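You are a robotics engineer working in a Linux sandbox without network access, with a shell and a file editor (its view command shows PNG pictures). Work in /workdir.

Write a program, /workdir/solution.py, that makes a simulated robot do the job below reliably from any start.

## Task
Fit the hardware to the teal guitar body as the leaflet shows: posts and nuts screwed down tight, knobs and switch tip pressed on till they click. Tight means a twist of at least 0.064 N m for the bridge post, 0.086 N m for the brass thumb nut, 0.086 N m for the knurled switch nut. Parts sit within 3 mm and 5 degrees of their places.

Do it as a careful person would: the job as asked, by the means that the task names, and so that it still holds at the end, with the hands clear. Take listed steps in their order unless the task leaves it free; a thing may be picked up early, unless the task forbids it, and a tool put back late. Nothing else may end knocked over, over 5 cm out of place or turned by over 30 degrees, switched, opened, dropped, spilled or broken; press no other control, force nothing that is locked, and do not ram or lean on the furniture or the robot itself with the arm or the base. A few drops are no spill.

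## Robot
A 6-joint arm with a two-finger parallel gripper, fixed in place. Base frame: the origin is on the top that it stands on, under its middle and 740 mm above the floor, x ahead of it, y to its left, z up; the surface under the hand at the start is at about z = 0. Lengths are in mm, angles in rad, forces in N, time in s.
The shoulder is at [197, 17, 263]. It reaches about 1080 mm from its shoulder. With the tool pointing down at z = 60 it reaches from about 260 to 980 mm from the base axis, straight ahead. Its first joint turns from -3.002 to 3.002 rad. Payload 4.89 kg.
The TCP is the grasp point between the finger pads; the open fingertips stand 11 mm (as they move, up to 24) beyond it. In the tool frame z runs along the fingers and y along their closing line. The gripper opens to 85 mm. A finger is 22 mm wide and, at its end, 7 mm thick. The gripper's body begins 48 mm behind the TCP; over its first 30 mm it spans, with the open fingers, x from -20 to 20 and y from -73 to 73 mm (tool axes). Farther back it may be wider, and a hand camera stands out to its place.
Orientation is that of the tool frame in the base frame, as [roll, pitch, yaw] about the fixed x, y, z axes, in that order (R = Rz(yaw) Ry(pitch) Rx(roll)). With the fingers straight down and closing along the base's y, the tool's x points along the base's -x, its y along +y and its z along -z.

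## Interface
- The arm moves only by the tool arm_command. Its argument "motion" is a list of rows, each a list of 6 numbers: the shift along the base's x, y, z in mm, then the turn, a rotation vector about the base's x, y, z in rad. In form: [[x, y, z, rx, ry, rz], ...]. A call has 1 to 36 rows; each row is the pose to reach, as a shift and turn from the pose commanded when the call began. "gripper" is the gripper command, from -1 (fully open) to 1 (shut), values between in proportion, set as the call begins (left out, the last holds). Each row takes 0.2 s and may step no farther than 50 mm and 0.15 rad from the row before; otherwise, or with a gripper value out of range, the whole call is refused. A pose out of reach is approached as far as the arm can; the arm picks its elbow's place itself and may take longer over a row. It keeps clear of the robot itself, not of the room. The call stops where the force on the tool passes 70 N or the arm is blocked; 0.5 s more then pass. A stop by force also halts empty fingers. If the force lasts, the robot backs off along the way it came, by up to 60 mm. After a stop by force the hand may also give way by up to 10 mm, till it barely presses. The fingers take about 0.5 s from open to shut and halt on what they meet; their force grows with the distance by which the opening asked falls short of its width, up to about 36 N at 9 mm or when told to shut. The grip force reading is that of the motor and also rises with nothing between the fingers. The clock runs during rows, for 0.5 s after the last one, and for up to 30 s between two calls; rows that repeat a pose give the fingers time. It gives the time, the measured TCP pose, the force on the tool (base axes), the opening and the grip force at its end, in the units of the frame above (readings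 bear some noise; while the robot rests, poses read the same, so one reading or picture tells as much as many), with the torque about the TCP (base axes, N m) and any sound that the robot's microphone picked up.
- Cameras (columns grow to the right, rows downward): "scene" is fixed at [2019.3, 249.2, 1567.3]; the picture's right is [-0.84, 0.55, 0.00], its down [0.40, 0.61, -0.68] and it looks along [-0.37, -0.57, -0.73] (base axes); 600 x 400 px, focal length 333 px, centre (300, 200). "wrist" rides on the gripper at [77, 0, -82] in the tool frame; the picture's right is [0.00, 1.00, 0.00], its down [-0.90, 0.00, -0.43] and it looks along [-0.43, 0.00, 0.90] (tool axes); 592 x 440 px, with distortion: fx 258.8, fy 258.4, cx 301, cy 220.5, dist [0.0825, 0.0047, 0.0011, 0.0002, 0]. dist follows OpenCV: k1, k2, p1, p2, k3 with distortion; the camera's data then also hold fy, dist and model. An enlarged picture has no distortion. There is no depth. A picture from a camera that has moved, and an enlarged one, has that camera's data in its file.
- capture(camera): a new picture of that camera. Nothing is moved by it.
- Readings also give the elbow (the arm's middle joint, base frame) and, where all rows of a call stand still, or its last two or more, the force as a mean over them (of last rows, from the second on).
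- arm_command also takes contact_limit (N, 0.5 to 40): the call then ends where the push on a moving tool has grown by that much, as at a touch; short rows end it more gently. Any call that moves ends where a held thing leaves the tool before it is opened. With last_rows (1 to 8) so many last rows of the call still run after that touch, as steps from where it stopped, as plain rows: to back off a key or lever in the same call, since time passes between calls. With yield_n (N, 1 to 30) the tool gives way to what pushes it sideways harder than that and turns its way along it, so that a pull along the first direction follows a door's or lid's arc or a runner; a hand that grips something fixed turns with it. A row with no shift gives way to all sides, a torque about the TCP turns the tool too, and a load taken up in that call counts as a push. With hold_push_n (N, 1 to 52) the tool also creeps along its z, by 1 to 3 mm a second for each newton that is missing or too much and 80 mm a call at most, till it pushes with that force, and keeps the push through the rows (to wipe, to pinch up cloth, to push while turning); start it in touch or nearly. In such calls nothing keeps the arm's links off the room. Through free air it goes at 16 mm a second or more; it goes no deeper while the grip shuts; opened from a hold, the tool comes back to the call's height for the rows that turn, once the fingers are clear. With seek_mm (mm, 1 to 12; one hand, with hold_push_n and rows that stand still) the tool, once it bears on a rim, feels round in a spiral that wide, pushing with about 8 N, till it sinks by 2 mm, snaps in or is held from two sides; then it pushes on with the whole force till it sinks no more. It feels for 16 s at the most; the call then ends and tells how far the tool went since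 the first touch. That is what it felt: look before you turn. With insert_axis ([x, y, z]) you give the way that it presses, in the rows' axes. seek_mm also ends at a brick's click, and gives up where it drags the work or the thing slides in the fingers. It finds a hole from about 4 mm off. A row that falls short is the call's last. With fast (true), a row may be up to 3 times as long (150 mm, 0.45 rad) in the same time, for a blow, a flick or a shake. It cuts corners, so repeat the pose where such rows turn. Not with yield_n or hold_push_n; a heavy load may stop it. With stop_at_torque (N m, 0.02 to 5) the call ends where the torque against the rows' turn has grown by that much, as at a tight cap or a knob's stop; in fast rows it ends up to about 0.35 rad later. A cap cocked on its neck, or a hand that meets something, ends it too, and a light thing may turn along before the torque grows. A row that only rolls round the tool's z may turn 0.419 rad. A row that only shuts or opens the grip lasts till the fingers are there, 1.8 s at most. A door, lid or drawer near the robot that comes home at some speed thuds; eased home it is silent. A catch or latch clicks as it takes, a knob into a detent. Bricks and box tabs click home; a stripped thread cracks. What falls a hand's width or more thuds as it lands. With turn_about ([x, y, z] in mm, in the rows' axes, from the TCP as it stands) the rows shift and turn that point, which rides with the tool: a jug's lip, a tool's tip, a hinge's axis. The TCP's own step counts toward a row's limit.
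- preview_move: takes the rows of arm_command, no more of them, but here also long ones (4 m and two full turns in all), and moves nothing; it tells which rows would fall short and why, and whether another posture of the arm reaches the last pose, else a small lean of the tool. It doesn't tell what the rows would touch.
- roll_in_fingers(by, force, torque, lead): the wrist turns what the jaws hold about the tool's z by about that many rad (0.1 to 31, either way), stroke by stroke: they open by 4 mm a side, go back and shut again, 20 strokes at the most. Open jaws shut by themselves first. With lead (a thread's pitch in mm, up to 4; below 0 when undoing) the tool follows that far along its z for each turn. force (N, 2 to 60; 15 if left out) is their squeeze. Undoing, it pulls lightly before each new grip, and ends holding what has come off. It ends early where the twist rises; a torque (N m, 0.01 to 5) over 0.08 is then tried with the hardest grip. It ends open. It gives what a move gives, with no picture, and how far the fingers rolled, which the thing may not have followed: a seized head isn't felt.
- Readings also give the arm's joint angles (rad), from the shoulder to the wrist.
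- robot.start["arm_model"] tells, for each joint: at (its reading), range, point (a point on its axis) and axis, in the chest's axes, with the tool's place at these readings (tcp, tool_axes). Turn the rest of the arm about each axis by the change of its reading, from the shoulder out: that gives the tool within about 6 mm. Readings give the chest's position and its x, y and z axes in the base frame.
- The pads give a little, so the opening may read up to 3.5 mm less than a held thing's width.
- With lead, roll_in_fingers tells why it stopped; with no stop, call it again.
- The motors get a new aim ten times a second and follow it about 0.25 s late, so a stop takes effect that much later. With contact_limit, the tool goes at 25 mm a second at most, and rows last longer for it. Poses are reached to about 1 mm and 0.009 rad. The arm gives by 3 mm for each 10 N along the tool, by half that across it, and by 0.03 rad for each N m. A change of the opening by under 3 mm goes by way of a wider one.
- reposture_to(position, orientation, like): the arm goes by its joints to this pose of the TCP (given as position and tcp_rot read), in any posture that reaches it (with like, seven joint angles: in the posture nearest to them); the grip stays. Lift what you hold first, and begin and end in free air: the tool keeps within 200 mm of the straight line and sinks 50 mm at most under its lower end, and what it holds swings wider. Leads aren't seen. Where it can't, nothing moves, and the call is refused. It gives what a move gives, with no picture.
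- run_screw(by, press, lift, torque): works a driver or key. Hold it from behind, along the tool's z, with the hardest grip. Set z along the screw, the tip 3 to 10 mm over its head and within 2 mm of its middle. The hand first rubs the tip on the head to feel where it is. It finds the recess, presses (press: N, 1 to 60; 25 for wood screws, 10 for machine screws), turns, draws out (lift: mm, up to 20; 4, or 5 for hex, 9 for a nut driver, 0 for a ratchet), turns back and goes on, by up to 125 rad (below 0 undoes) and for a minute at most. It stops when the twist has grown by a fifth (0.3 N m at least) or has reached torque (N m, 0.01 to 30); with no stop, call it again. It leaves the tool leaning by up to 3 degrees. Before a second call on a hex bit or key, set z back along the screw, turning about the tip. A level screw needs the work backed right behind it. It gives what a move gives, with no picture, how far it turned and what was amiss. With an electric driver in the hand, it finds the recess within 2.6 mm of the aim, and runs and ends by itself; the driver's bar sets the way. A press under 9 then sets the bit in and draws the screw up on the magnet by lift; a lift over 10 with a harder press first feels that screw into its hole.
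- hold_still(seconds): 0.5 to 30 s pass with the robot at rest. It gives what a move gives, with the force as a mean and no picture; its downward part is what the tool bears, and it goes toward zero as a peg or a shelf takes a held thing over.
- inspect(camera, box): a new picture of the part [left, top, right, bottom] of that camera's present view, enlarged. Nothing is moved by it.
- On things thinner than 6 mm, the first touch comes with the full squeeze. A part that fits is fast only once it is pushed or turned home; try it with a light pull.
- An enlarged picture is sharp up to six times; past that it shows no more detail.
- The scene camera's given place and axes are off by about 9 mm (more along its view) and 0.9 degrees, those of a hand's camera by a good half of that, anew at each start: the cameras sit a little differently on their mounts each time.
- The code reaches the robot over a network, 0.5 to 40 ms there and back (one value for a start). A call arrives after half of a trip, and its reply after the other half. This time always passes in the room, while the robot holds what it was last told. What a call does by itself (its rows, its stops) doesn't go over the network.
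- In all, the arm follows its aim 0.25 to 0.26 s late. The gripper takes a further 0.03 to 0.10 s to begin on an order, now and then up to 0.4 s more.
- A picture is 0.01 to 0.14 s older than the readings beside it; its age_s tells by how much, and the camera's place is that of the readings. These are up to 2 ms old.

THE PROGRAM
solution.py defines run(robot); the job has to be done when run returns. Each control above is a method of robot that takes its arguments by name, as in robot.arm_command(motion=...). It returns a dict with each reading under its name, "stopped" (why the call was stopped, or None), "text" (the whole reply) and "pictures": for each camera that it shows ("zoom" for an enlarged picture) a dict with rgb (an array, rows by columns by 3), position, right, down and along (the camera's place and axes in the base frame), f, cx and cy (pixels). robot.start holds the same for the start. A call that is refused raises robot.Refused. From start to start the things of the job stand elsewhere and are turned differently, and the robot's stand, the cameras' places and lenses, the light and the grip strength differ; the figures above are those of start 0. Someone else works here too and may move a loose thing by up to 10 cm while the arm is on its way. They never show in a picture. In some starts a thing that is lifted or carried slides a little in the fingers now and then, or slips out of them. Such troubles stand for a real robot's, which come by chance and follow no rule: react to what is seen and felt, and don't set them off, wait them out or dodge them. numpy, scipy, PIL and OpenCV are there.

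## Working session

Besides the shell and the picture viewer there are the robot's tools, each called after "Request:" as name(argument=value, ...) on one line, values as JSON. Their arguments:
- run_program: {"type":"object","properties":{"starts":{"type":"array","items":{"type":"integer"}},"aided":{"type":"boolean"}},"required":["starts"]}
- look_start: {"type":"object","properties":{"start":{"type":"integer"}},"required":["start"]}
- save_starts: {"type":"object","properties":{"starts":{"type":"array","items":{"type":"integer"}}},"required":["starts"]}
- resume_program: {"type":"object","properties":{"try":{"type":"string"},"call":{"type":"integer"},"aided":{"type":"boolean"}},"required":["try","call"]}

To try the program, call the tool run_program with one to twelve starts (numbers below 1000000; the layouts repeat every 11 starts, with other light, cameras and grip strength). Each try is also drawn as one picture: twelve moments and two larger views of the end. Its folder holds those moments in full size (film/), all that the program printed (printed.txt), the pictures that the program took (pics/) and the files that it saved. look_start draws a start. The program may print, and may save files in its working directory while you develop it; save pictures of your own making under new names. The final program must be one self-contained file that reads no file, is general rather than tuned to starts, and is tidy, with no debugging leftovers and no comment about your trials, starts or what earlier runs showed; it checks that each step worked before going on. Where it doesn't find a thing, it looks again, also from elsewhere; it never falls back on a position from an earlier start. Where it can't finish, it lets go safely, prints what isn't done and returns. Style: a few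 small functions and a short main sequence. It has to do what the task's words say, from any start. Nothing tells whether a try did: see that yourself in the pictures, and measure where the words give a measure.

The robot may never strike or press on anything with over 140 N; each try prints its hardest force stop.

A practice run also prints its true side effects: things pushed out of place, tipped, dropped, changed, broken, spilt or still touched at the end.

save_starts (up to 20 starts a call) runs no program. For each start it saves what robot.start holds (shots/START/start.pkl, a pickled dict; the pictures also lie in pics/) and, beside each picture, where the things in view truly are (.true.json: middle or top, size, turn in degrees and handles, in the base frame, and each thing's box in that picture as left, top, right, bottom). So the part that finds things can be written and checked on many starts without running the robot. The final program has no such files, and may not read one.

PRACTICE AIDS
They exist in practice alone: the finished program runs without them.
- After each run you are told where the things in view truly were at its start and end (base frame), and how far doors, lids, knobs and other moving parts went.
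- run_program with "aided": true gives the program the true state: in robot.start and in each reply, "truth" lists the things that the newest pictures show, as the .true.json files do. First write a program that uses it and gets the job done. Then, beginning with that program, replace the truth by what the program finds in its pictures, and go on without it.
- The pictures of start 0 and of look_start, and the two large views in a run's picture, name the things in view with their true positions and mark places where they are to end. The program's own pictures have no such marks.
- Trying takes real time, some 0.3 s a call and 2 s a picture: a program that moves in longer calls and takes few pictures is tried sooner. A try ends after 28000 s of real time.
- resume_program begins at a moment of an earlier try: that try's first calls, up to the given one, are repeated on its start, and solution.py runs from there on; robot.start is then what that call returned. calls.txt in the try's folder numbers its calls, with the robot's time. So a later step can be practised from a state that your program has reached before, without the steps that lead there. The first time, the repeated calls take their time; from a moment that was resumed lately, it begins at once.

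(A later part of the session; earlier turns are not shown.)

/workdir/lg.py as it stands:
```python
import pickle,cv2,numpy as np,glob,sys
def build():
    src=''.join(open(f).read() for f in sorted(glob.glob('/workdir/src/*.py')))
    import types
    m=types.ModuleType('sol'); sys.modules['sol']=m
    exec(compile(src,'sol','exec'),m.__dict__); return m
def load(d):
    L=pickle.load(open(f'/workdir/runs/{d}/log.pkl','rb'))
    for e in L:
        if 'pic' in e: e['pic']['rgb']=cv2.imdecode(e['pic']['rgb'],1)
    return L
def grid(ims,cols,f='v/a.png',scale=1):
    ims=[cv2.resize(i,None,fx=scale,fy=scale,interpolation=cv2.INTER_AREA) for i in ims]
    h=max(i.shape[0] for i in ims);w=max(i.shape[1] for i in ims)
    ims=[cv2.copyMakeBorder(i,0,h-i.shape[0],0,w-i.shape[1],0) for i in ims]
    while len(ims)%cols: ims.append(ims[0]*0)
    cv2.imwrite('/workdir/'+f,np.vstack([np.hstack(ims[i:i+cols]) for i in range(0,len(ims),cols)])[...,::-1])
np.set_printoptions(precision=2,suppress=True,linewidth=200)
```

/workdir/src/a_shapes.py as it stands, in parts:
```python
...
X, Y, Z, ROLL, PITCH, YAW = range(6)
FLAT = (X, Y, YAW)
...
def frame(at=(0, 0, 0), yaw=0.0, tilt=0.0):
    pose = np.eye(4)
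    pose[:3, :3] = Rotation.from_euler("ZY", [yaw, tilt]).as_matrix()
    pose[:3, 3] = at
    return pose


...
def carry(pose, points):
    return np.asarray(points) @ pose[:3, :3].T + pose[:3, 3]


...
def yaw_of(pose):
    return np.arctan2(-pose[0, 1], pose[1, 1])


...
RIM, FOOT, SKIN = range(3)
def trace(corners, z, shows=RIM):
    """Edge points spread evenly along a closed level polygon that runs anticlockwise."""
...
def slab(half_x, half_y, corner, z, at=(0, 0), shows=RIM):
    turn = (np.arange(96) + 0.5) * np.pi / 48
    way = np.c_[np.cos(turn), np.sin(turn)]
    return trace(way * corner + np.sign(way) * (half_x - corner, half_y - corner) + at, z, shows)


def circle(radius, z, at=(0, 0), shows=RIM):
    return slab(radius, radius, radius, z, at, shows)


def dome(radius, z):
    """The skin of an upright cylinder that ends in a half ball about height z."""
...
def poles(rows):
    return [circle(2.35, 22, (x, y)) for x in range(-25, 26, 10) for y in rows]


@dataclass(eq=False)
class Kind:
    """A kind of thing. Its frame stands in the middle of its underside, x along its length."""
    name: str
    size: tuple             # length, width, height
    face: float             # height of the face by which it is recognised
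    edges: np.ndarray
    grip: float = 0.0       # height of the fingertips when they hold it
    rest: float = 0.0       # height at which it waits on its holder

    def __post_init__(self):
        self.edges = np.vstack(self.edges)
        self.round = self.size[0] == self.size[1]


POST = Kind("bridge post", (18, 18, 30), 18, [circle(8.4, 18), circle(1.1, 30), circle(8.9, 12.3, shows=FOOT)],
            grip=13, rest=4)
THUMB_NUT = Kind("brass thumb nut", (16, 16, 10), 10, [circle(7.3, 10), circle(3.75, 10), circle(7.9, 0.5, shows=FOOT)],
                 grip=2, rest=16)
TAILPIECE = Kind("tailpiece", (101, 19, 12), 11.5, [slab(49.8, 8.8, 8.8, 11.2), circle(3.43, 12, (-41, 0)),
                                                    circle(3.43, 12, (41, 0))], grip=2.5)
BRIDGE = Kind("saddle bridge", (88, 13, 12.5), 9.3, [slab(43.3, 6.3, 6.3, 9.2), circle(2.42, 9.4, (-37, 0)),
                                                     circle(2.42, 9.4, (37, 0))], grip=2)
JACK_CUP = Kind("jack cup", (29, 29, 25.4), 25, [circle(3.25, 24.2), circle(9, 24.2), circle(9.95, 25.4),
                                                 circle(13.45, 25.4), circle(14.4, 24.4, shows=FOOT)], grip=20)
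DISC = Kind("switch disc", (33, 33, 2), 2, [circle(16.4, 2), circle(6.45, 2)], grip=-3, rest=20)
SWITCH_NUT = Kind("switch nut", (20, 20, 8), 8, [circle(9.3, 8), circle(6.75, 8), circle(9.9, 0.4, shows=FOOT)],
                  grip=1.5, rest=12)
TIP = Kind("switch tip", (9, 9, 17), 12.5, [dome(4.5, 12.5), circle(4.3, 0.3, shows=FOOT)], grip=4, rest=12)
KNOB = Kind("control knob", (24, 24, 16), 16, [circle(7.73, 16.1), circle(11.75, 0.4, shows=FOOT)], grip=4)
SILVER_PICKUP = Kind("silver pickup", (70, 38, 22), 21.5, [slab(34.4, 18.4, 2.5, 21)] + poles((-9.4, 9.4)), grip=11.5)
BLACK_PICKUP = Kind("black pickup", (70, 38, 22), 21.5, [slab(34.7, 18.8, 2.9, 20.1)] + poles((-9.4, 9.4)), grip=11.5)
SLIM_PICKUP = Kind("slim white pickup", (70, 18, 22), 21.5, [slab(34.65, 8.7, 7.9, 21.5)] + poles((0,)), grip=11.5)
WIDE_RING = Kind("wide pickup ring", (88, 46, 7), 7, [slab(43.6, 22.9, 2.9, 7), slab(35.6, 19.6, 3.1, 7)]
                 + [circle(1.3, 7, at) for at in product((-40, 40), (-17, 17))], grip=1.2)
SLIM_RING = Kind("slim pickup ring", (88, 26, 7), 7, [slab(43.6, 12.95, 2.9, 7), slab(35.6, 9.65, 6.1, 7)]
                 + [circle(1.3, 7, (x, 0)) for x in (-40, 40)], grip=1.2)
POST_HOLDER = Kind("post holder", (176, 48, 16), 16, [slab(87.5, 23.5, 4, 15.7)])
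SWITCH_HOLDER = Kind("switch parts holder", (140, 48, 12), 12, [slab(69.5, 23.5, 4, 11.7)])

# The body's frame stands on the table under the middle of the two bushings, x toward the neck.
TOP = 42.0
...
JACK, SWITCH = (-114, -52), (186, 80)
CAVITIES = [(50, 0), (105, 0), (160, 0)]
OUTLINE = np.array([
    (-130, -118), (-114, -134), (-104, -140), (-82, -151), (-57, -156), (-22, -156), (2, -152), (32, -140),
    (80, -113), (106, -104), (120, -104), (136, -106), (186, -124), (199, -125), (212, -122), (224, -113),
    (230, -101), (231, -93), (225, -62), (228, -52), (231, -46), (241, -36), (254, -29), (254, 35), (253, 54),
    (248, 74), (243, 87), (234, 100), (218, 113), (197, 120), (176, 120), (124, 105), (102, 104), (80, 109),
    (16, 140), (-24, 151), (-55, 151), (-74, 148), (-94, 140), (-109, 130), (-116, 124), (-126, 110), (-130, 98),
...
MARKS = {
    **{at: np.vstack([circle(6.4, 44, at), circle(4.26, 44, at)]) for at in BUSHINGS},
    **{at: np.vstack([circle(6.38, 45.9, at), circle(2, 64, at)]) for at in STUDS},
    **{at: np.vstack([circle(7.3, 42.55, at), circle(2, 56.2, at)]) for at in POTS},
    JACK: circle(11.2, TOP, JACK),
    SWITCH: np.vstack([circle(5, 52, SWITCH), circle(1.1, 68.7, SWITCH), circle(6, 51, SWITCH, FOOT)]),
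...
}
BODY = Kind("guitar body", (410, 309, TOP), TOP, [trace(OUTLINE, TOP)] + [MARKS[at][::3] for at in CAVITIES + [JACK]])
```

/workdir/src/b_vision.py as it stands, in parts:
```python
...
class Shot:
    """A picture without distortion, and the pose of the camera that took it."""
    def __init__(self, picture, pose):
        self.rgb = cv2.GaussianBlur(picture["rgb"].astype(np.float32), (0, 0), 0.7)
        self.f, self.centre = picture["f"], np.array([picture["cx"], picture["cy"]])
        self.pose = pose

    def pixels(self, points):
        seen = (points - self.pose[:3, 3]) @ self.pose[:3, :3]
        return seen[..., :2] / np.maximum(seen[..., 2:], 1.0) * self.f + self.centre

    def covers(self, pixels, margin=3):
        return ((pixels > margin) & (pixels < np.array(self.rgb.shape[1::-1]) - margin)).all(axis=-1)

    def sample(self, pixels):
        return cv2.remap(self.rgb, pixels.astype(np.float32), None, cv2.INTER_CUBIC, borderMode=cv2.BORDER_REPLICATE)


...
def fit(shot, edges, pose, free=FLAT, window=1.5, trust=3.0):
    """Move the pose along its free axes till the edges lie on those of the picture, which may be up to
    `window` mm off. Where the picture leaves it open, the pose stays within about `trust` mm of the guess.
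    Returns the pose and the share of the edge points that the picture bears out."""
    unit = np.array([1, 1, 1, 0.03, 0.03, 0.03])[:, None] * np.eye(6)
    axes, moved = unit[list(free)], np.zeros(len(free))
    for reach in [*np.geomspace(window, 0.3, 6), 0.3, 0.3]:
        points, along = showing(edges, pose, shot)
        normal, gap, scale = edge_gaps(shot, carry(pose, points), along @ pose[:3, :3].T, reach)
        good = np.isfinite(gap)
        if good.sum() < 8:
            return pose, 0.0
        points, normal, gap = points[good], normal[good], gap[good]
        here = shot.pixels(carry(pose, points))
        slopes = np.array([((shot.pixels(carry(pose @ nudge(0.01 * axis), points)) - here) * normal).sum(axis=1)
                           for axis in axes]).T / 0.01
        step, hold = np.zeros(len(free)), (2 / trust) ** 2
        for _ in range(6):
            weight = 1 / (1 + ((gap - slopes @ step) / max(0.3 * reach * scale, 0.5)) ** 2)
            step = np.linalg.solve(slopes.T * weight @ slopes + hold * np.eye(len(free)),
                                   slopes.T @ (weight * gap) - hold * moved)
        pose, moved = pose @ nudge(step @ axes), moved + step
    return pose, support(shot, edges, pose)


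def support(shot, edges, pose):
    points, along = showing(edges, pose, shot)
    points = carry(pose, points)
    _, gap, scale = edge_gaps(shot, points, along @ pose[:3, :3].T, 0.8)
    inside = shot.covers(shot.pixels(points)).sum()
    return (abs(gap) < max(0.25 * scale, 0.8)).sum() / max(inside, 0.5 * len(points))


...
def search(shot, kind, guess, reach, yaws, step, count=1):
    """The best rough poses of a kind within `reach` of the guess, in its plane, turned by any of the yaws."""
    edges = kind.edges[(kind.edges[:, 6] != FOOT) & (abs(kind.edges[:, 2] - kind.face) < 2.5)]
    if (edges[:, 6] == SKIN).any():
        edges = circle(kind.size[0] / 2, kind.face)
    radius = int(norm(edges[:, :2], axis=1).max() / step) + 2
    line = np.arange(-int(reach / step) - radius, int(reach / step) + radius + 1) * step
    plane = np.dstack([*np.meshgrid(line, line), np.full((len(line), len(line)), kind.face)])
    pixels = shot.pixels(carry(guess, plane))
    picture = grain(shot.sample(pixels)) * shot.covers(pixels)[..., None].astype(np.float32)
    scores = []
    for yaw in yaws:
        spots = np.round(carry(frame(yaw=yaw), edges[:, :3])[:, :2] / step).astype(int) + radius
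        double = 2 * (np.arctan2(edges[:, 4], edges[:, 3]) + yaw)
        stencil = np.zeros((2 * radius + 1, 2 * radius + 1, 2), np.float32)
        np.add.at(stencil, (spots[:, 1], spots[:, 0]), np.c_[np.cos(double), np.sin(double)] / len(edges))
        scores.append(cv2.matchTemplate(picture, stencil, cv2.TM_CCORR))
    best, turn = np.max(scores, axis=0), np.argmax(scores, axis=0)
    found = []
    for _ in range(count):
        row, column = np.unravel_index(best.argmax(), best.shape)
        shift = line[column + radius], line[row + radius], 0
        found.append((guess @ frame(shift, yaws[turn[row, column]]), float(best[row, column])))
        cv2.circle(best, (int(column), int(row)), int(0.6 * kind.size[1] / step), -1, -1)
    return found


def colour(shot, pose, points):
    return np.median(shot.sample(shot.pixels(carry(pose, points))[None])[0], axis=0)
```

View /workdir/v/a.png

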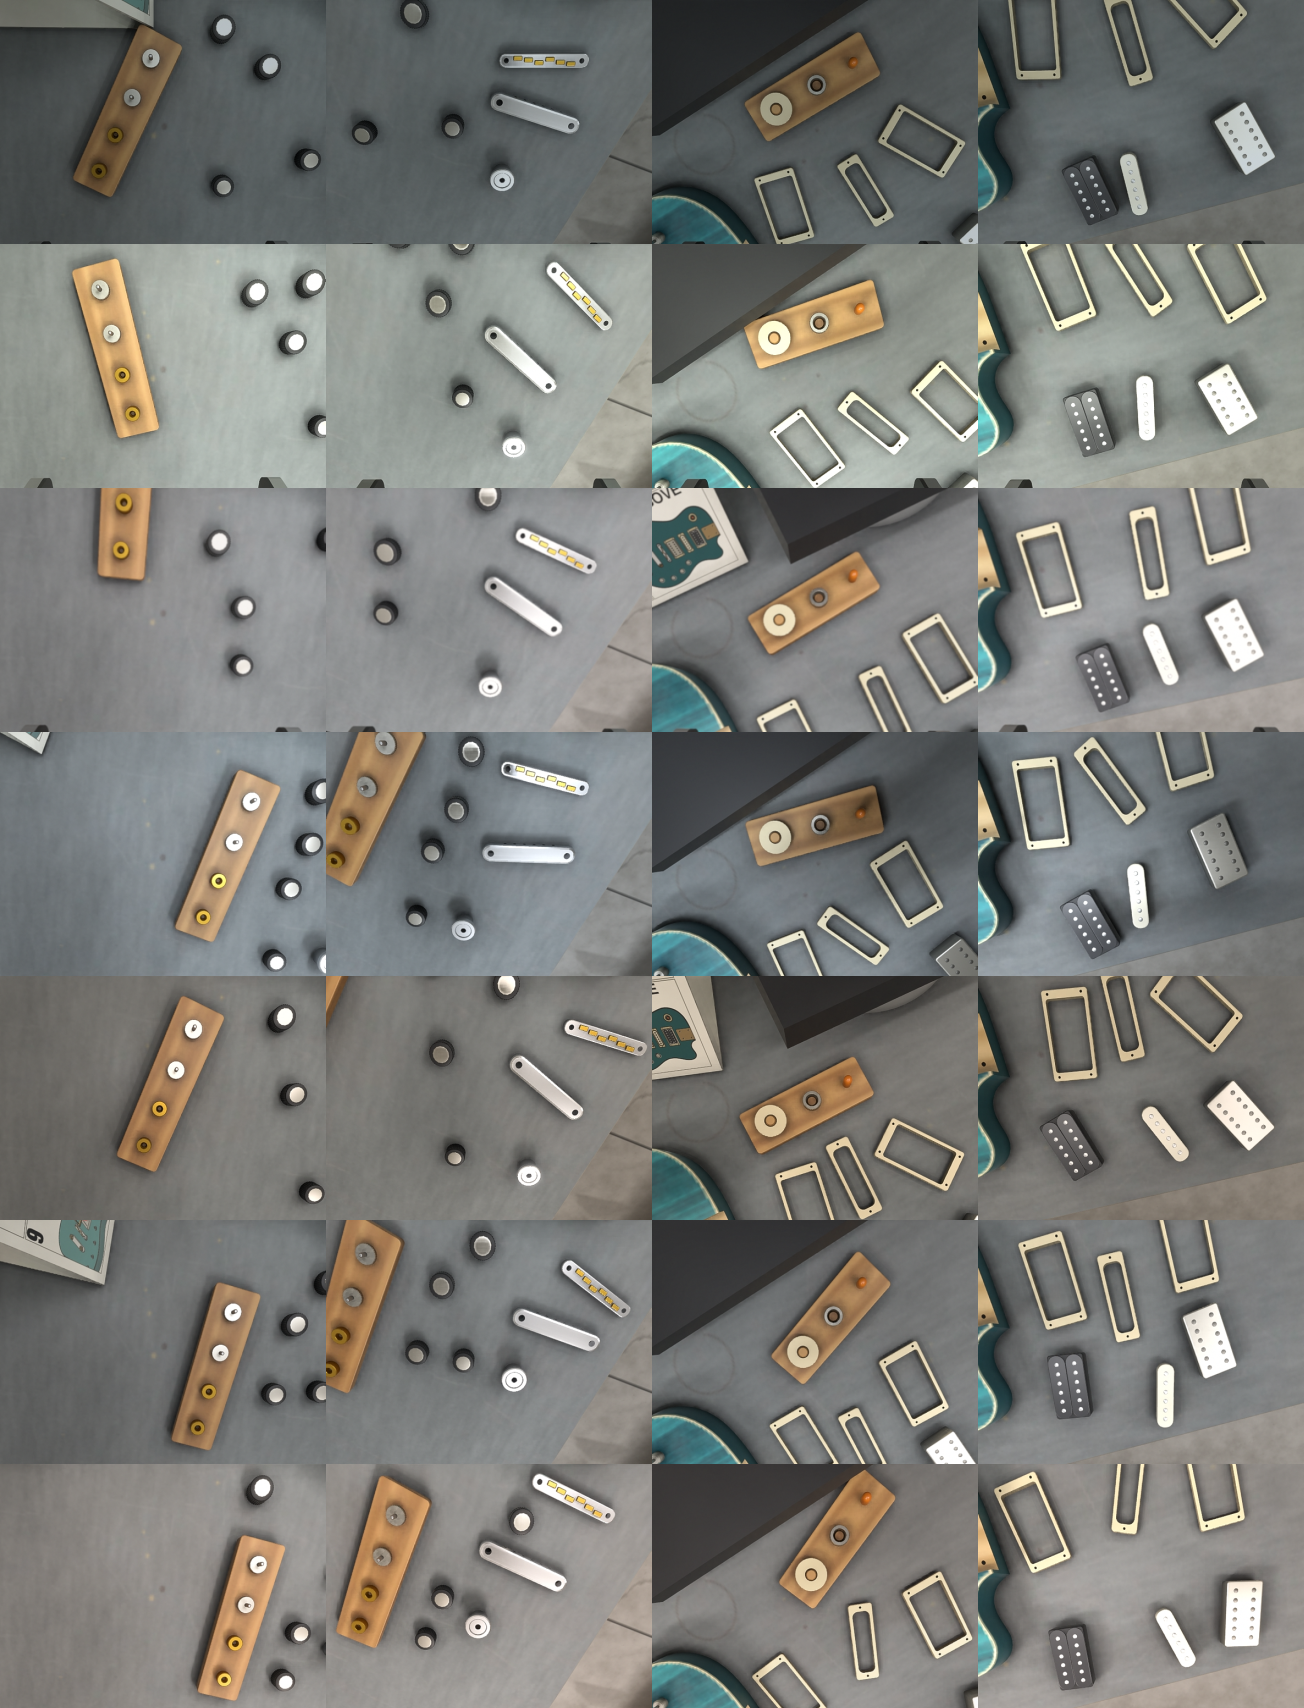

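```bash
cd /workdir && cat > det2.py <<'E'
from lg import *
S=build(); from sol import *
R=pickle.load(open('det.pkl','rb')); T=pickle.load(open('truth.pkl','rb'))
K={k.name:k for k in vars(S).values() if isinstance(k,Kind)}
P={'bridge post':circle(5.5,18),'brass thumb nut':circle(5.5,10),'tailpiece':slab(30,4,1,12),'saddle bridge':slab(26,1,1,12),'jack cup':circle(6,24),'switch disc':circle(11,2),'switch nut':circle(8,8),'switch tip':circle(2,14),'control knob':circle(9.3,14),
'silver pickup':slab(30,14.5,1,21.5),'black pickup':slab(30,14.5,1,21.5),'slim white pickup':slab(28,5,1,21.5),'wide pickup ring':slab(38,21.2,1,7),'slim pickup ring':slab(38,11.2,1,7),'post holder':slab(80,18,2,16),'switch parts holder':slab(64,20,2,12)}
Ls={n:load(f'012_start{n}') for n in (0,1,2,4,6,8,9,10)}
shots={(n,i):Shot(e['pic'],e['hand']@e['mount']) for n,L in Ls.items() for i,e in enumerate(L) if e['span']==360}
print(set(t['name'] for v in T.values() for t in v))
for nm,k in K.items():
    if nm not in P: continue
    tr,fa=[],[]
    for n,i,name,p,sc,s in R:
        if name!=nm or s<0.6: continue
        sh=shots[n,i]; c=colour(sh,p,P[nm][:,:3]); med=np.median(sh.rgb[::8,::8].reshape(-1,3),axis=0)
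        w=(c[0]-c[2])/(c[0]+c[2]); br=c.sum()/med.sum()
        d=min([norm(np.array(t['centre'][:2])-p[:2,3]) for t in T[n] if t['name']==nm]+[99])
        other=min([norm(np.array(t['centre'][:2])-p[:2,3]) for t in T[n] if t['name']!=nm]+[99])
        x=f'{s:.2f}/{sc:.2f}/{w:.2f}/{br:.1f}'
        if 'pickup' in nm and 'ring' not in nm and 'slim' not in nm:
            pp=np.array([(x_,y,22) for x_ in range(-25,26,10) for y in (-9.4,9.4)]); x+=f'/{colour(sh,p,pp).sum()/c.sum():.2f}/{colour(sh,p,np.c_[np.arange(-25,25),np.zeros(50),np.full(50,21.5)]).sum()/c.sum():.2f}'
        (tr if d<2.5 else fa).append((s,x+('' if d<2.5 or other<6 else '?')))
    print(nm,'\n T',' '.join(x for s,x in sorted(tr)[:10]),'\n F',' '.join(x for s,x in sorted(fa)[::-1][:16]))
E
python det2.py
```

```text
{'post holder', 'black pickup', 'teal guitar body', 'knurled switch nut', 'jack cup', 'leaflet', 'control knob', 'wide pickup ring', 'bridge post', 'slim pickup ring', 'tailpiece', 'switch disc', 'saddle bridge', 'brass thumb nut', 'slim white pickup', 'silver pickup', 'switch parts holder', 'switch tip'}
bridge post 
 T 0.74/0.95/0.02/2.2 0.79/0.81/0.06/1.0 0.82/0.93/0.05/2.0 0.83/0.91/0.01/1.6 0.88/0.83/0.09/1.0 0.88/0.95/0.01/2.3 0.88/0.92/0.05/1.3 0.89/0.82/0.05/1.0 0.90/0.94/-0.00/1.9 0.90/0.93/0.00/1.9 
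 F 0.67/0.67/0.00/1.7 0.66/0.83/0.03/2.2 0.63/0.62/0.08/2.1? 0.61/0.80/0.05/1.4 0.60/0.78/0.09/1.1
brass thumb nut 
 T 0.66/0.75/0.64/0.7 0.71/0.76/0.64/0.7 0.75/0.73/0.63/0.7 0.79/0.67/0.59/0.8 0.79/0.77/0.59/0.8 0.88/0.89/0.58/1.0 0.91/0.76/0.65/0.7 0.95/0.92/0.33/1.6 0.97/0.90/0.57/1.1 0.99/0.89/0.61/1.1 
 F 0.71/0.58/0.07/1.9 0.68/0.60/-0.00/1.8 0.68/0.58/0.03/2.0 0.67/0.59/0.05/1.3 0.67/0.55/0.03/1.2 0.66/0.58/0.07/2.1? 0.64/0.58/0.06/1.7 0.64/0.62/0.04/1.6? 0.63/0.60/-0.03/2.2 0.63/0.58/0.00/1.7 0.62/0.58/0.02/2.2 0.60/0.62/0.01/2.2?
tailpiece 
 T 0.91/0.80/0.01/1.6 0.95/0.78/0.01/1.6 0.96/0.85/-0.03/1.8 0.97/0.79/0.04/1.5 0.97/0.79/0.04/1.7 0.97/0.82/0.03/1.7 1.00/0.82/0.00/1.6 1.00/0.83/-0.02/1.6 
 F 0.73/0.58/0.01/1.5? 0.73/0.55/0.04/1.6? 0.72/0.54/0.22/1.1 0.72/0.55/0.03/1.5? 0.70/0.55/-0.02/1.6? 0.69/0.56/0.01/1.6? 0.67/0.48/-0.19/0.4? 0.67/0.57/0.01/1.5? 0.65/0.56/0.04/1.5? 0.65/0.54/0.30/1.1? 0.62/0.51/-0.12/0.3?
saddle bridge 
 T 0.78/0.73/0.12/1.7 0.84/0.72/0.25/1.4 0.88/0.75/0.17/1.3 0.97/0.76/0.31/1.2 0.99/0.73/0.32/1.1 0.99/0.73/0.33/1.2 1.00/0.71/0.24/1.2 1.00/0.80/0.25/1.2 
 F 0.78/0.57/-0.01/0.5? 0.75/0.57/0.33/1.2? 0.75/0.54/0.31/1.4? 0.74/0.58/0.26/1.3? 0.72/0.50/0.11/1.8? 0.71/0.55/-0.00/0.5? 0.71/0.55/0.00/0.5? 0.70/0.56/0.24/1.3? 0.70/0.48/0.13/1.7? 0.69/0.55/-0.19/0.3? 0.68/0.44/0.10/1.7? 0.67/0.52/-0.23/0.3? 0.67/0.60/-0.05/0.7? 0.66/0.56/0.17/1.4? 0.65/0.62/0.04/0.4? 0.65/0.53/-0.24/0.3?
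jack cup 
 T 0.68/0.75/0.00/1.7 0.75/0.70/0.00/2.1 0.76/0.69/-0.00/1.6 0.79/0.72/0.01/2.2 0.84/0.81/-0.03/1.6 0.88/0.87/0.04/1.6 0.94/0.86/-0.03/2.2 0.95/0.89/-0.00/2.0 
 F 
switch disc 
 T 1.00/0.91/0.09/1.9 1.00/0.92/0.08/2.3 1.00/0.92/0.12/1.8 1.00/0.92/0.15/1.9 1.00/0.92/0.16/1.9 1.00/0.93/0.15/1.7 1.00/0.94/0.06/1.7 1.00/0.96/0.11/1.8 
 F 0.64/0.40/0.00/0.6
switch nut 
 T  
 F 0.98/0.85/0.00/1.8 0.95/0.88/0.07/1.2 0.93/0.91/0.06/1.5? 0.93/0.92/0.03/1.5? 0.92/0.92/0.05/1.5 0.88/0.89/0.01/1.5 0.85/0.87/0.08/1.3 0.70/0.80/0.06/1.0 0.63/0.71/-0.03/0.8 0.62/0.64/0.01/0.7 0.61/0.73/0.04/0.6 0.61/0.66/-0.02/0.8 0.60/0.59/0.10/0.9 0.60/0.67/0.06/0.7
switch tip 
 T 0.71/0.65/0.69/0.8 0.81/0.72/0.69/1.0 0.96/0.74/0.65/1.1 0.98/0.68/0.65/1.0 0.98/0.76/0.67/1.0 
 F 1.00/0.71/0.67/1.0? 0.99/0.72/0.61/1.0? 0.93/0.78/-0.03/0.6? 0.92/0.44/0.11/1.8? 0.91/0.56/0.07/1.4 0.90/0.87/0.28/1.4 0.88/0.42/0.03/2.3 0.88/0.91/0.28/1.4 0.88/0.43/0.15/1.8? 0.87/0.89/0.24/1.7 0.83/0.49/0.04/1.7? 0.81/0.76/0.53/0.7 0.81/0.87/0.29/0.9 0.80/0.89/0.30/1.3 0.80/0.72/0.56/1.1? 0.78/0.44/0.01/1.3
control knob 
 T 0.78/0.92/0.02/0.5 0.78/0.93/0.02/0.5 0.92/0.96/0.01/0.7 0.93/0.97/0.01/0.7 0.94/0.92/0.04/0.5 0.96/0.97/0.01/0.7 0.97/0.88/-0.04/0.5 0.99/0.94/-0.03/0.7 1.00/0.65/-0.00/0.5 1.00/0.66/0.03/0.5 
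 F 1.00/0.96/0.04/0.7? 1.00/0.95/0.05/0.6? 1.00/0.95/-0.04/0.7? 1.00/0.94/0.31/0.8 1.00/0.93/0.04/0.5? 1.00/0.93/-0.00/0.6? 1.00/0.92/-0.04/0.5? 1.00/0.88/0.02/0.5? 0.88/0.91/0.34/0.7 0.82/0.90/0.34/0.8 0.82/0.92/0.27/0.9 0.81/0.80/0.34/0.7 0.78/0.93/0.24/0.9 0.78/0.86/0.35/0.7 0.77/0.87/0.33/0.7 0.76/0.89/0.40/0.8
silver pickup 
 T 0.84/0.54/0.02/1.2/0.76/1.07 0.93/0.59/0.01/2.0/0.63/0.99 0.93/0.61/0.04/2.2/0.59/0.97 0.94/0.57/-0.02/2.2/0.63/0.99 0.94/0.59/0.00/1.8/0.72/1.00 0.97/0.57/0.04/2.3/0.63/0.99 0.98/0.30/-0.00/2.3/0.79/1.00 0.99/0.58/0.00/1.8/0.70/1.00 1.00/0.59/0.00/1.8/0.76/1.00 
 F 0.97/0.54/-0.05/0.7/2.91/0.85 0.96/0.56/-0.01/0.7/2.51/0.95 0.94/0.50/0.00/0.8/2.12/0.67 0.92/0.53/0.02/0.7/2.60/0.90 0.89/0.49/0.02/0.8/2.59/0.68 0.89/0.45/-0.02/0.8/2.46/0.70 0.87/0.52/-0.04/0.9/2.46/0.85 0.86/0.48/0.02/0.8/2.49/0.68
black pickup 
 T 0.78/0.52/-0.04/0.9/2.46/0.84 0.80/0.48/0.02/0.8/2.46/0.69 0.82/0.46/-0.02/0.8/2.45/0.71 0.86/0.50/0.02/0.8/2.54/0.71 0.89/0.50/0.00/0.8/2.13/0.68 0.95/0.56/-0.01/0.7/2.50/0.94 0.96/0.54/-0.05/0.7/2.86/0.83 0.96/0.54/0.02/0.7/2.60/0.92 
 F 0.96/0.58/0.00/1.8/0.76/1.00 0.90/0.59/0.00/1.8/0.71/1.00 0.88/0.59/0.01/2.0/0.62/0.99 0.86/0.58/0.00/1.8/0.69/1.00 0.83/0.54/0.02/1.2/0.71/1.07 0.79/0.61/0.04/2.2/0.59/0.97 0.75/0.57/-0.02/2.2/0.62/0.99 0.69/0.30/-0.00/2.3/0.77/1.00? 0.68/0.56/0.04/2.3/0.63/0.99
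slim white pickup 
 T 0.74/0.56/0.01/1.8 0.91/0.56/0.03/2.0 0.92/0.53/0.00/1.8 0.93/0.55/0.07/2.0 0.95/0.54/0.02/2.0 0.96/0.57/0.08/2.1 0.98/0.56/0.00/2.2 1.00/0.54/0.00/1.8 
 F 0.86/0.48/-0.05/0.9? 0.86/0.43/0.00/0.8? 0.86/0.46/-0.05/0.7? 0.83/0.48/0.00/0.8? 0.82/0.48/-0.01/0.7? 0.80/0.46/0.02/0.7? 0.80/0.51/-0.02/0.8? 0.78/0.48/0.02/0.8? 0.76/0.48/0.02/0.9? 0.71/0.46/0.04/2.3? 0.70/0.49/0.02/0.7? 0.63/0.37/0.16/0.9? 0.62/0.40/0.35/1.1?
wide pickup ring 
 T 0.71/0.54/0.09/1.6 0.86/0.42/0.09/1.7 0.90/0.72/0.09/1.9 0.91/0.62/0.03/1.8 0.94/0.73/0.08/1.9 0.99/0.77/0.09/1.6 0.99/0.74/0.15/1.7 1.00/0.56/0.11/1.6 1.00/0.51/0.12/1.7 1.00/0.53/0.12/1.8 
 F 
slim pickup ring 
 T 0.87/0.65/0.10/1.8 0.90/0.65/0.11/1.6 0.98/0.56/0.13/1.6 0.99/0.80/0.11/1.9 1.00/0.83/0.09/1.6 1.00/0.64/0.11/2.0 1.00/0.70/0.16/1.7 1.00/0.72/0.10/1.7 1.00/0.77/0.08/2.0 1.00/0.77/0.13/2.1 
 F 0.80/0.47/0.10/1.7? 0.70/0.47/0.13/1.6? 0.68/0.51/0.16/1.9? 0.67/0.49/0.09/2.0? 0.66/0.47/0.13/1.8? 0.65/0.50/0.13/2.0? 0.65/0.48/0.15/1.7? 0.64/0.48/0.12/1.7? 0.63/0.49/0.10/1.6? 0.62/0.53/0.04/0.7 0.62/0.53/0.01/0.9 0.60/0.46/0.10/1.7?
post holder 
 T 0.71/0.43/0.32/1.1 0.76/0.86/0.35/1.0 1.00/0.76/0.31/1.1 1.00/0.82/0.31/1.0 1.00/0.86/0.33/1.2 1.00/0.87/0.29/1.2 
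 F 1.00/0.84/0.21/1.2? 1.00/0.79/0.27/1.2? 0.95/0.84/0.32/1.1? 0.86/0.62/0.35/1.1? 0.83/0.55/0.25/1.2? 0.81/0.39/0.00/0.9? 0.80/0.53/0.23/1.0? 0.79/0.51/0.24/1.1? 0.78/0.57/0.34/1.0? 0.76/0.55/0.28/1.2? 0.74/0.64/0.30/1.1? 0.74/0.63/0.33/1.1? 0.74/0.63/0.21/1.2? 0.73/0.68/0.28/1.1? 0.73/0.65/0.30/1.1? 0.73/0.63/0.31/1.2?
switch parts holder 
 T 0.62/0.84/0.32/1.2 0.81/0.83/0.31/1.2 0.91/0.83/0.35/1.2 0.99/0.82/0.30/1.2 1.00/0.84/0.36/1.2 
 F 1.00/0.86/0.31/1.2? 0.89/0.83/0.34/1.2? 0.88/0.44/0.10/1.0? 0.88/0.44/0.17/1.2? 0.87/0.78/0.25/1.3? 0.82/0.52/0.10/1.1? 0.71/0.45/0.35/1.0 0.68/0.50/0.07/1.0? 0.68/0.50/-0.00/1.4? 0.67/0.45/0.11/1.3? 0.67/0.54/0.34/1.0 0.66/0.48/0.05/1.0? 0.65/0.51/-0.01/0.9? 0.63/0.57/0.13/1.3? 0.63/0.50/0.07/1.0? 0.62/0.49/0.29/1.1?
```

```bash
cd /workdir && python - <<'E'
import re
s=open('src/a_shapes.py').read()
a=s.index('@dataclass(eq=False)\nclass Kind'); b=s.index("# The body's frame stands")
s=s[:a]+'''@dataclass(eq=False)
class Kind:
    """A kind of thing. Its frame stands in the middle of its underside, x along its length."""
    name: str
    size: tuple             # length, width, height
    face: float             # height of the face by which it is recognised
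    edges: np.ndarray
    paint: np.ndarray       # points that have its hue
    hue: str = "plain"
    grip: float = 0.0       # height of the fingertips when they hold it
    rest: float = 0.0       # height at which it waits on its holder

    def __post_init__(self):
        self.edges, self.paint = np.vstack(self.edges), self.paint[:, :3]
        self.round = self.size[0] == self.size[1]
        self.free = (X, Y) if self.round else FLAT


POST = Kind("bridge post", (18, 18, 30), 18, [circle(8.4, 18), circle(1.1, 30), circle(8.9, 12.3, shows=FOOT)],
            circle(5.5, 18), grip=13, rest=4)
THUMB_NUT = Kind("brass thumb nut", (16, 16, 10), 10, [circle(7.3, 10), circle(3.75, 10), circle(7.9, 0.5, shows=FOOT)],
                 circle(5.5, 10), "brass", grip=2, rest=16)
TAILPIECE = Kind("tailpiece", (101, 19, 12), 11.5,
                 [slab(49.8, 8.8, 8.8, 11.2), circle(3.43, 12, (-41, 0)), circle(3.43, 12, (41, 0))],
                 slab(30, 4, 1, 12), grip=2.5)
BRIDGE = Kind("saddle bridge", (88, 13, 12.5), 9.3,
              [slab(43.3, 6.3, 6.3, 9.2), circle(2.42, 9.4, (-37, 0)), circle(2.42, 9.4, (37, 0))],
              slab(41, 5, 5, 9.3), grip=2)
JACK_CUP = Kind("jack cup", (29, 29, 25.4), 25, [circle(3.25, 24.2), circle(9, 24.2), circle(9.95, 25.4),
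                                                 circle(13.45, 25.4), circle(14.4, 24.4, shows=FOOT)],
                circle(6, 24), grip=20)
DISC = Kind("switch disc", (33, 33, 2), 2, [circle(16.4, 2), circle(6.45, 2)], circle(11, 2), grip=-2, rest=20)
SWITCH_NUT = Kind("switch nut", (20, 20, 8), 8, [circle(9.3, 8), circle(6.75, 8), circle(9.9, 0.4, shows=FOOT)],
                  circle(8, 8), grip=1.5, rest=12)
TIP = Kind("switch tip", (9, 9, 17), 12.5, [dome(4.5, 12.5), circle(4.3, 0.3, shows=FOOT)],
           circle(2, 14), "orange", grip=4, rest=12)
KNOB = Kind("control knob", (24, 24, 16), 16, [circle(7.73, 16.1), circle(11.75, 0.4, shows=FOOT)],
            circle(9.3, 14), grip=4)
SILVER_PICKUP = Kind("silver pickup", (70, 38, 22), 21.5, [slab(34.4, 18.4, 2.5, 21)] + poles((-9.4, 9.4)),
                     slab(30, 14.5, 1, 21.5), grip=11.5)
BLACK_PICKUP = Kind("black pickup", (70, 38, 22), 21.5, [slab(34.7, 18.8, 2.9, 20.1)] + poles((-9.4, 9.4)),
                    slab(30, 14.5, 1, 21.5), grip=11.5)
SLIM_PICKUP = Kind("slim white pickup", (70, 18, 22), 21.5, [slab(34.65, 8.7, 7.9, 21.5)] + poles((0,)),
                   slab(28, 5, 1, 21.5), grip=11.5)
WIDE_RING = Kind("wide pickup ring", (88, 46, 7), 7, [slab(43.6, 22.9, 2.9, 7), slab(35.6, 19.6, 3.1, 7)]
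                 + [circle(1.3, 7, at) for at in product((-40, 40), (-17, 17))], slab(38, 21.2, 1, 7), grip=1.5)
SLIM_RING = Kind("slim pickup ring", (88, 26, 7), 7, [slab(43.6, 12.95, 2.9, 7), slab(35.6, 9.65, 6.1, 7)]
                 + [circle(1.3, 7, (x, 0)) for x in (-40, 40)], slab(38, 11.2, 1, 7), grip=1.5)
POST_HOLDER = Kind("post holder", (176, 48, 16), 16, [slab(87.5, 23.5, 4, 15.7)], slab(80, 18, 2, 16), "wood")
SWITCH_HOLDER = Kind("switch parts holder", (140, 48, 12), 12, [slab(69.5, 23.5, 4, 11.7)], slab(64, 20, 2, 12), "wood")
HOLDERS = [POST_HOLDER, SWITCH_HOLDER]

'''+s[b:]
s=s.replace('''BODY = Kind("guitar body", (410, 309, TOP), TOP, [trace(OUTLINE, TOP)] + [MARKS[at][::3] for at in CAVITIES + [JACK]])''',
'''BODY = Kind("guitar body", (410, 309, TOP), TOP, [trace(OUTLINE, TOP)] + [MARKS[at][::3] for at in CAVITIES + [JACK]],
            trace(0.85 * OUTLINE, TOP), "teal")''')
open('src/a_shapes.py','w').write(s)

s=open('src/b_vision.py').read()
a=s.index('def colour(')
s=s[:a]+'''def colours(shot, pose, points):
    """The colours at points of a thing, as shares of the picture's grey."""
    return shot.sample(shot.pixels(carry(pose, points))[None])[0].clip(1) / shot.grey


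def hues(rgb):
    red, green, blue = rgb.T
    return np.select([red < 0.75 * green, red > 1.7 * green, green > 1.75 * blue, red > 1.5 * blue],
                     ["teal", "orange", "brass", "wood"], "plain")


def painted(shot, kind, pose):
    """Whether a thing at this pose has the kind's colours. A black pickup's poles outshine its face."""
    paint = colours(shot, pose, kind.paint)
    if kind in (SILVER_PICKUP, BLACK_PICKUP):
        shine = colours(shot, pose, [pole[:, :3].mean(axis=0) for pole in poles((-9.4, 9.4))])
        if (np.median(shine) > 1.15 * np.median(paint)) != (kind is BLACK_PICKUP):
            return False
    return np.mean(hues(paint) == kind.hue) > 0.5


'''
s=s.replace('''        self.pose = pose

''','''        self.pose = pose
        some = self.rgb[::4, ::4].reshape(-1, 3)
        pale = some[(np.ptp(some, axis=1) < 0.25 * some.max(axis=1)) & (some.max(axis=1) > 40)]
        self.grey = np.median(pale, axis=0) if len(pale) > 100 else np.full(3, 128.0)

''',1)
open('src/b_vision.py','w').write(s)
E
cat > src/e_bench.py <<'E'
# ---------------------------------------------------------------- what lies where

# Spots about the body at which parts are looked for, nearest first.
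SPOTS = [(-290, -60), (-290, 150), (380, 100), (400, -80)]
FAR_SPOTS = [(-260, 300), (520, 30), (-430, 50), (-40, -40), (170, 20), (0, 200), (200, 200), (-150, -220), (100, -220),
             (330, -220), (560, 200), (-450, 250), (-450, -150), (600, -120)]


@dataclass(eq=False)
class Thing:
    kind: Kind
    pose: np.ndarray
    merit: float = 0.0

    def gap(self, points):
        """How far the nearest of the points is from it."""
        local, (length, width, height) = carry(inv(self.pose), points), self.kind.size
        if self.kind is BODY:
            side = [-cv2.pointPolygonTest(OUTLINE.astype(np.float32), tuple(point), True) for point in local[:, :2]]
        elif self.kind.round:
            side = norm(local[:, :2], axis=1) - width / 2
        else:
            side = norm(np.maximum(abs(local[:, :2]) - (length / 2, width / 2), 0), axis=1)
        return np.hypot(np.maximum(side, 0), np.maximum(local[:, 2] - height, 0)).min()

    def overlaps(self, other):
        if (self.kind in HOLDERS) != (other.kind in HOLDERS) and max(self.kind.rest, other.kind.rest) > 0:
            return False
        return any(a.gap(carry(b.pose, b.kind.paint) * (1, 1, 0)) == 0 for a, b in ((self, other), (other, self)))

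    def shows_in(self, shot):
        return shot.covers(shot.pixels(carry(self.pose, self.kind.paint))).all()


def recognise(shot, kind, middle, reach, level):
    """The things of a kind that may lie at a level within `reach` of a point."""
    yaws = [0] if kind.round else np.radians(np.arange(0, 180, 4))
    step = 0.8 if kind.round else 2.0
    for pose, score in search(shot, kind, frame((*middle[:2], level)), reach, yaws, step, 6 if kind.round else 3):
        if score > 0.25 and Thing(kind, pose).shows_in(shot):
            pose, share = fit(shot, kind.edges, pose, kind.free, 2.5)
            if share > 0.6 and score + share > 1.15 and painted(shot, kind, pose):
                yield Thing(kind, pose, score + share)
E
cat > det3.py <<'E'
from lg import *
import time
S=build(); from sol import *
T=pickle.load(open('truth.pkl','rb'))
kinds={POST:2,THUMB_NUT:2,TAILPIECE:1,BRIDGE:1,JACK_CUP:1,DISC:1,SWITCH_NUT:1,TIP:1,KNOB:4,SILVER_PICKUP:1,BLACK_PICKUP:1,SLIM_PICKUP:1,WIDE_RING:2,SLIM_RING:1,POST_HOLDER:1,SWITCH_HOLDER:1}
for n in map(int,sys.argv[1:]):
    L=load(f'012_start{n}'); t0=time.time(); C=[]
    for i,e in enumerate(L):
        if e['span']!=360: continue
        shot=Shot(e['pic'],e['hand']@e['mount'])
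        for k in kinds: C+=recognise(shot,k,e['point'],210,k.rest)
    keep=[];rej=[]
    for c in sorted(C,key=lambda c:-c.merit):
        if any(c.overlaps(o) for o in keep):
            if not any(o.kind is c.kind and norm(o.pose[:3,3]-c.pose[:3,3])<3 for o in keep): rej.append(c)
        else: keep.append(c)
    print(n,round(time.time()-t0),'s',len(keep))
    for k,cnt in kinds.items():
        m=[round(c.merit,2) for c in keep if c.kind is k]
        if len(m)!=cnt or min(m)<1.45: print('   ',k.name,m)
    print('   rej',[(c.kind.name,round(c.merit,2),[ (o.kind.name,round(o.merit,2)) for o in keep if o.overlaps(c)]) for c in rej if c.merit>1.35])
E
(python det3.py 0 1 2 4 > o1.txt & python det3.py 6 8 9 10 > o2.txt; wait); cat o1.txt o2.txt
```

```text
0 35 s 21
    control knob [np.float64(1.95), np.float64(1.91), np.float64(1.89)]
    silver pickup [np.float64(1.43)]
    black pickup [np.float64(1.27)]
    slim white pickup [np.float64(1.43)]
   rej [('bridge post', np.float64(1.52), [('control knob', np.float64(1.91))]), ('post holder', np.float64(1.4), [('switch parts holder', np.float64(1.74))]), ('post holder', np.float64(1.36), [('switch parts holder', np.float64(1.74))])]
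1 36 s 22
    silver pickup [np.float64(1.4)]
    black pickup [np.float64(1.39)]
   rej []
2 39 s 21
    jack cup [np.float64(1.44)]
    black pickup [np.float64(1.3)]
    wide pickup ring [np.float64(1.68)]
   rej []
4 34 s 18
    bridge post []
    jack cup [np.float64(1.42)]
    control knob [np.float64(1.92), np.float64(1.92), np.float64(1.9)]
    black pickup [np.float64(1.42)]
    slim white pickup [np.float64(1.26)]
    post holder []
   rej [('post holder', np.float64(1.41), [('switch parts holder', np.float64(1.54))]), ('bridge post', np.float64(1.36), [('jack cup', np.float64(1.42))]), ('post holder', np.float64(1.36), [('switch parts holder', np.float64(1.54))])]
6 34 s 23
    saddle bridge [np.float64(1.48), np.float64(1.29)]
    switch tip [np.float64(1.38)]
    silver pickup [np.float64(1.27)]
    black pickup [np.float64(1.15)]
   rej [('bridge post', np.float64(1.46), [('control knob', np.float64(1.95))]), ('post holder', np.float64(1.36), [('switch parts holder', np.float64(1.66))])]
8 36 s 21
    control knob [np.float64(1.94), np.float64(1.93), np.float64(1.91)]
    black pickup [np.float64(1.21)]
   rej [('post holder', np.float64(1.39), [('switch parts holder', np.float64(1.88))]), ('post holder', np.float64(1.37), [('switch parts holder', np.float64(1.88))])]
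9 39 s 23
    saddle bridge [np.float64(1.62), np.float64(1.33)]
    silver pickup [np.float64(1.39)]
    black pickup [np.float64(1.25)]
    slim white pickup [np.float64(1.44)]
   rej [('bridge post', np.float64(1.46), [('control knob', np.float64(1.88))]), ('post holder', np.float64(1.37), [('switch parts holder', np.float64(1.81))]), ('post holder', np.float64(1.35), [('switch parts holder', np.float64(1.81))])]
10 35 s 22
    silver pickup [np.float64(1.43)]
    black pickup [np.float64(1.39)]
    slim white pickup [np.float64(1.42)]
   rej [('switch parts holder', np.float64(1.39), [('post holder', np.float64(1.87))])]
```

```bash
cd /workdir && python - <<'E'
s=open('src/a_shapes.py').read()
s=s.replace('''        self.edges, self.paint = np.vstack(self.edges), self.paint[:, :3]
        self.round = self.size[0] == self.size[1]
        self.free = (X, Y) if self.round else FLAT
''','''        self.round = self.size[0] == self.size[1]
        self.free = (X, Y) if self.round else FLAT
        bold = np.vstack([loop for loop in self.edges if self.round or len(loop) > 24])
        bold = bold[(bold[:, 6] == RIM) & (abs(bold[:, 2] - self.face) < 2.5)]
        self.sketch = bold if len(bold) else circle(self.size[0] / 2, self.face)
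        self.edges, self.paint = np.vstack(self.edges), self.paint[:, :3]
''')
s=s.replace("[MARKS[at][::3] for at in CAVITIES + [JACK]]","[MARKS[at][::2] for at in CAVITIES + [JACK]]")
open('src/a_shapes.py','w').write(s)
s=open('src/b_vision.py').read()
s=s.replace('''    edges = kind.edges[(kind.edges[:, 6] != FOOT) & (abs(kind.edges[:, 2] - kind.face) < 2.5)]
    if (edges[:, 6] == SKIN).any():
        edges = circle(kind.size[0] / 2, kind.face)
''','''    edges = kind.sketch
''')
s=s.replace("return pose, support(shot, edges, pose)","return pose, support(shot, edges, pose)")
open('src/b_vision.py','w').write(s)
s=open('src/e_bench.py').read()
s=s.replace("score > 0.25 and","score > 0.4 and").replace("score + share > 1.15","score + share > 1.3").replace("Thing(kind, pose, score + share)","Thing(kind, pose, float(score + share))")
open('src/e_bench.py','w').write(s)
E
(python det3.py 0 1 2 4 > o1.txt & python det3.py 6 8 9 10 > o2.txt; wait); cat o1.txt o2.txt
cat > fb.py <<'E'
from lg import *
S=build(); from sol import *
for n in (0,1,2,3,4,6,8,9,10):
    L=load(f'012_start{n}')
    for e in L:
        if e['span']!=2000: continue
        shot=Shot(e['pic'],e['hand']@e['mount'])
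        out=[]
        for pose,score in search(shot,BODY,frame((*e['point'][:2],0)),330,np.radians(np.arange(0,360,2)),4.0,4):
            p,s=fit(shot,BODY.edges,pose,(X,Y,Z,YAW),6,10)
            out.append(f"({p[0,3]:.0f},{p[1,3]:.0f},{np.degrees(yaw_of(p)):.0f}) {score:.2f} {s:.2f} {np.mean(hues(colours(shot,p,BODY.paint))=='teal'):.2f}")
        print(n,e['tag'],' | '.join(out))
E
python fb.py
```

```text
0 43 s 21
    control knob [1.95, 1.91, 1.89]
   rej [('bridge post', 1.52, [('control knob', 1.91)]), ('post holder', 1.4, [('switch parts holder', 1.74)]), ('saddle bridge', 1.39, [('saddle bridge', 1.74)]), ('saddle bridge', 1.37, [('wide pickup ring', 1.85)]), ('post holder', 1.36, [('switch parts holder', 1.74)])]
1 39 s 22
   rej [('tailpiece', 1.37, [('tailpiece', 1.85)])]
2 34 s 21
    jack cup [1.44]
    wide pickup ring [1.82]
   rej [('saddle bridge', 1.44, [('saddle bridge', 1.75)]), ('tailpiece', 1.41, [('tailpiece', 1.84)])]
4 33 s 18
    bridge post []
    jack cup [1.42]
    control knob [1.92, 1.92, 1.9]
    post holder []
   rej [('saddle bridge', 1.47, [('saddle bridge', 1.74)]), ('saddle bridge', 1.46, [('saddle bridge', 1.74)]), ('post holder', 1.41, [('switch parts holder', 1.54)]), ('tailpiece', 1.4, [('tailpiece', 1.79)]), ('bridge post', 1.36, [('jack cup', 1.42)]), ('post holder', 1.36, [('switch parts holder', 1.54)])]
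6 44 s 23
    saddle bridge [1.59, 1.43]
    switch tip [1.38]
    black pickup [1.41]
   rej [('bridge post', 1.46, [('control knob', 1.95)]), ('saddle bridge', 1.38, [('saddle bridge', 1.43)]), ('saddle bridge', 1.37, [('post holder', 1.84)]), ('post holder', 1.36, [('switch parts holder', 1.66)])]
8 39 s 20
    control knob [1.94, 1.93, 1.91]
    black pickup []
   rej [('saddle bridge', 1.48, [('saddle bridge', 1.73)]), ('tailpiece', 1.39, [('tailpiece', 1.8)]), ('post holder', 1.39, [('switch parts holder', 1.88)]), ('post holder', 1.37, [('switch parts holder', 1.88)])]
9 35 s 23
    saddle bridge [1.72, 1.5]
   rej [('bridge post', 1.46, [('control knob', 1.88)]), ('saddle bridge', 1.44, [('saddle bridge', 1.5)]), ('saddle bridge', 1.4, [('saddle bridge', 1.5)]), ('tailpiece', 1.37, [('tailpiece', 1.81)]), ('post holder', 1.37, [('switch parts holder', 1.81)]), ('post holder', 1.35, [('switch parts holder', 1.81)])]
10 33 s 22
   rej [('saddle bridge', 1.42, [('post holder', 1.87)]), ('saddle bridge', 1.41, [('post holder', 1.87)]), ('saddle bridge', 1.41, [('post holder', 1.87)]), ('switch parts holder', 1.39, [('post holder', 1.87)]), ('slim white pickup', 1.37, [('slim white pickup', 1.76)])]
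0 look<find_body (315,-480,90) 0.73 0.97 0.94 | (313,-270,-90) 0.40 0.70 0.53 | (558,-502,-176) 0.20 0.33 0.28 | (138,-538,-8) 0.17 0.35 0.28
0 look<run (310,-480,90) 0.72 0.93 0.94 | (310,-270,-90) 0.42 0.61 0.49 | (55,-408,-33) 0.20 0.32 0.28 | (-31,-607,80) 0.19 0.31 0.04
1 look<find_body (308,-487,90) 0.70 0.98 0.94 | (308,-277,-90) 0.37 0.67 0.53 | (50,-559,8) 0.19 0.34 0.25 | (548,-489,-171) 0.17 0.33 0.27
1 look<run (310,-480,90) 0.67 0.94 0.91 | (310,-270,-90) 0.36 0.59 0.47 | (26,-626,-173) 0.19 0.35 0.07 | (12,-440,-85) 0.18 0.33 0.04
2 look<find_body (304,-272,-90) 0.33 0.75 0.64 | (449,3,-96) 0.23 0.34 0.00 | (300,-460,86) 0.22 0.39 0.91 | (538,-295,179) 0.19 0.35 0.16
2 look<find_body (305,-476,90) 0.70 0.96 0.94 | (304,-266,-90) 0.38 0.72 0.52 | (547,-491,-175) 0.20 0.37 0.28 | (566,-689,16) 0.18 0.31 0.00
2 look<run (310,-480,90) 0.69 0.92 0.89 | (308,-270,-90) 0.37 0.63 0.41 | (-11,-389,-100) 0.21 0.40 0.06 | (486,-323,-177) 0.16 0.42 0.17
3 look<find_body (308,-269,-90) 0.36 0.77 0.64 | (301,-462,86) 0.24 0.43 0.91 | (410,-88,75) 0.21 0.30 0.00 | (541,-292,178) 0.19 0.35 0.15
4 look<find_body (523,252,180) 0.60 0.88 0.94 | (314,252,-1) 0.37 0.68 0.64 | (6,377,8) 0.23 0.35 0.00 | (359,456,-104) 0.20 0.24 0.12
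4 look<run (530,260,-180) 0.67 0.84 0.74 | (320,259,0) 0.40 0.58 0.43 | (455,39,65) 0.20 0.30 0.33 | (710,-59,-174) 0.19 0.23 0.00
6 look<find_body (309,-477,90) 0.72 0.81 0.87 | (308,-267,-90) 0.38 0.71 0.46 | (554,-529,177) 0.21 0.33 0.23 | (119,-331,2) 0.19 0.42 0.22
6 look<run (310,-480,90) 0.74 0.96 0.94 | (309,-269,-90) 0.39 0.62 0.44 | (-2,-438,-97) 0.20 0.38 0.06 | (421,-101,-75) 0.20 0.29 0.11
8 look<find_body (534,261,180) 0.57 0.96 0.94 | (326,261,-0) 0.36 0.73 0.65 | (371,453,-106) 0.18 0.38 0.15 | (556,528,-86) 0.17 0.35 0.27
8 look<run (531,258,180) 0.65 0.89 0.80 | (320,260,-0) 0.39 0.62 0.44 | (405,430,-161) 0.21 0.40 0.28 | (353,-68,-17) 0.21 0.41 0.06
9 look<find_body (311,-484,90) 0.75 0.97 0.94 | (311,-274,-90) 0.42 0.68 0.53 | (87,-681,-19) 0.21 0.28 0.00 | (554,-505,-176) 0.20 0.31 0.28
9 look<run (310,-480,90) 0.75 0.94 0.93 | (310,-270,-90) 0.42 0.64 0.49 | (7,-475,-94) 0.23 0.35 0.04 | (83,-673,-22) 0.20 0.26 0.00
10 look<find_body (305,-478,90) 0.73 0.98 0.94 | (307,-267,-90) 0.39 0.70 0.53 | (546,-483,-168) 0.21 0.33 0.25 | (118,-515,5) 0.17 0.32 0.41
10 look<run (310,-480,90) 0.75 0.93 0.93 | (309,-270,-90) 0.41 0.63 0.52 | (-10,-404,-97) 0.22 0.39 0.06 | (432,-95,-86) 0.16 0.36 0.13
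```

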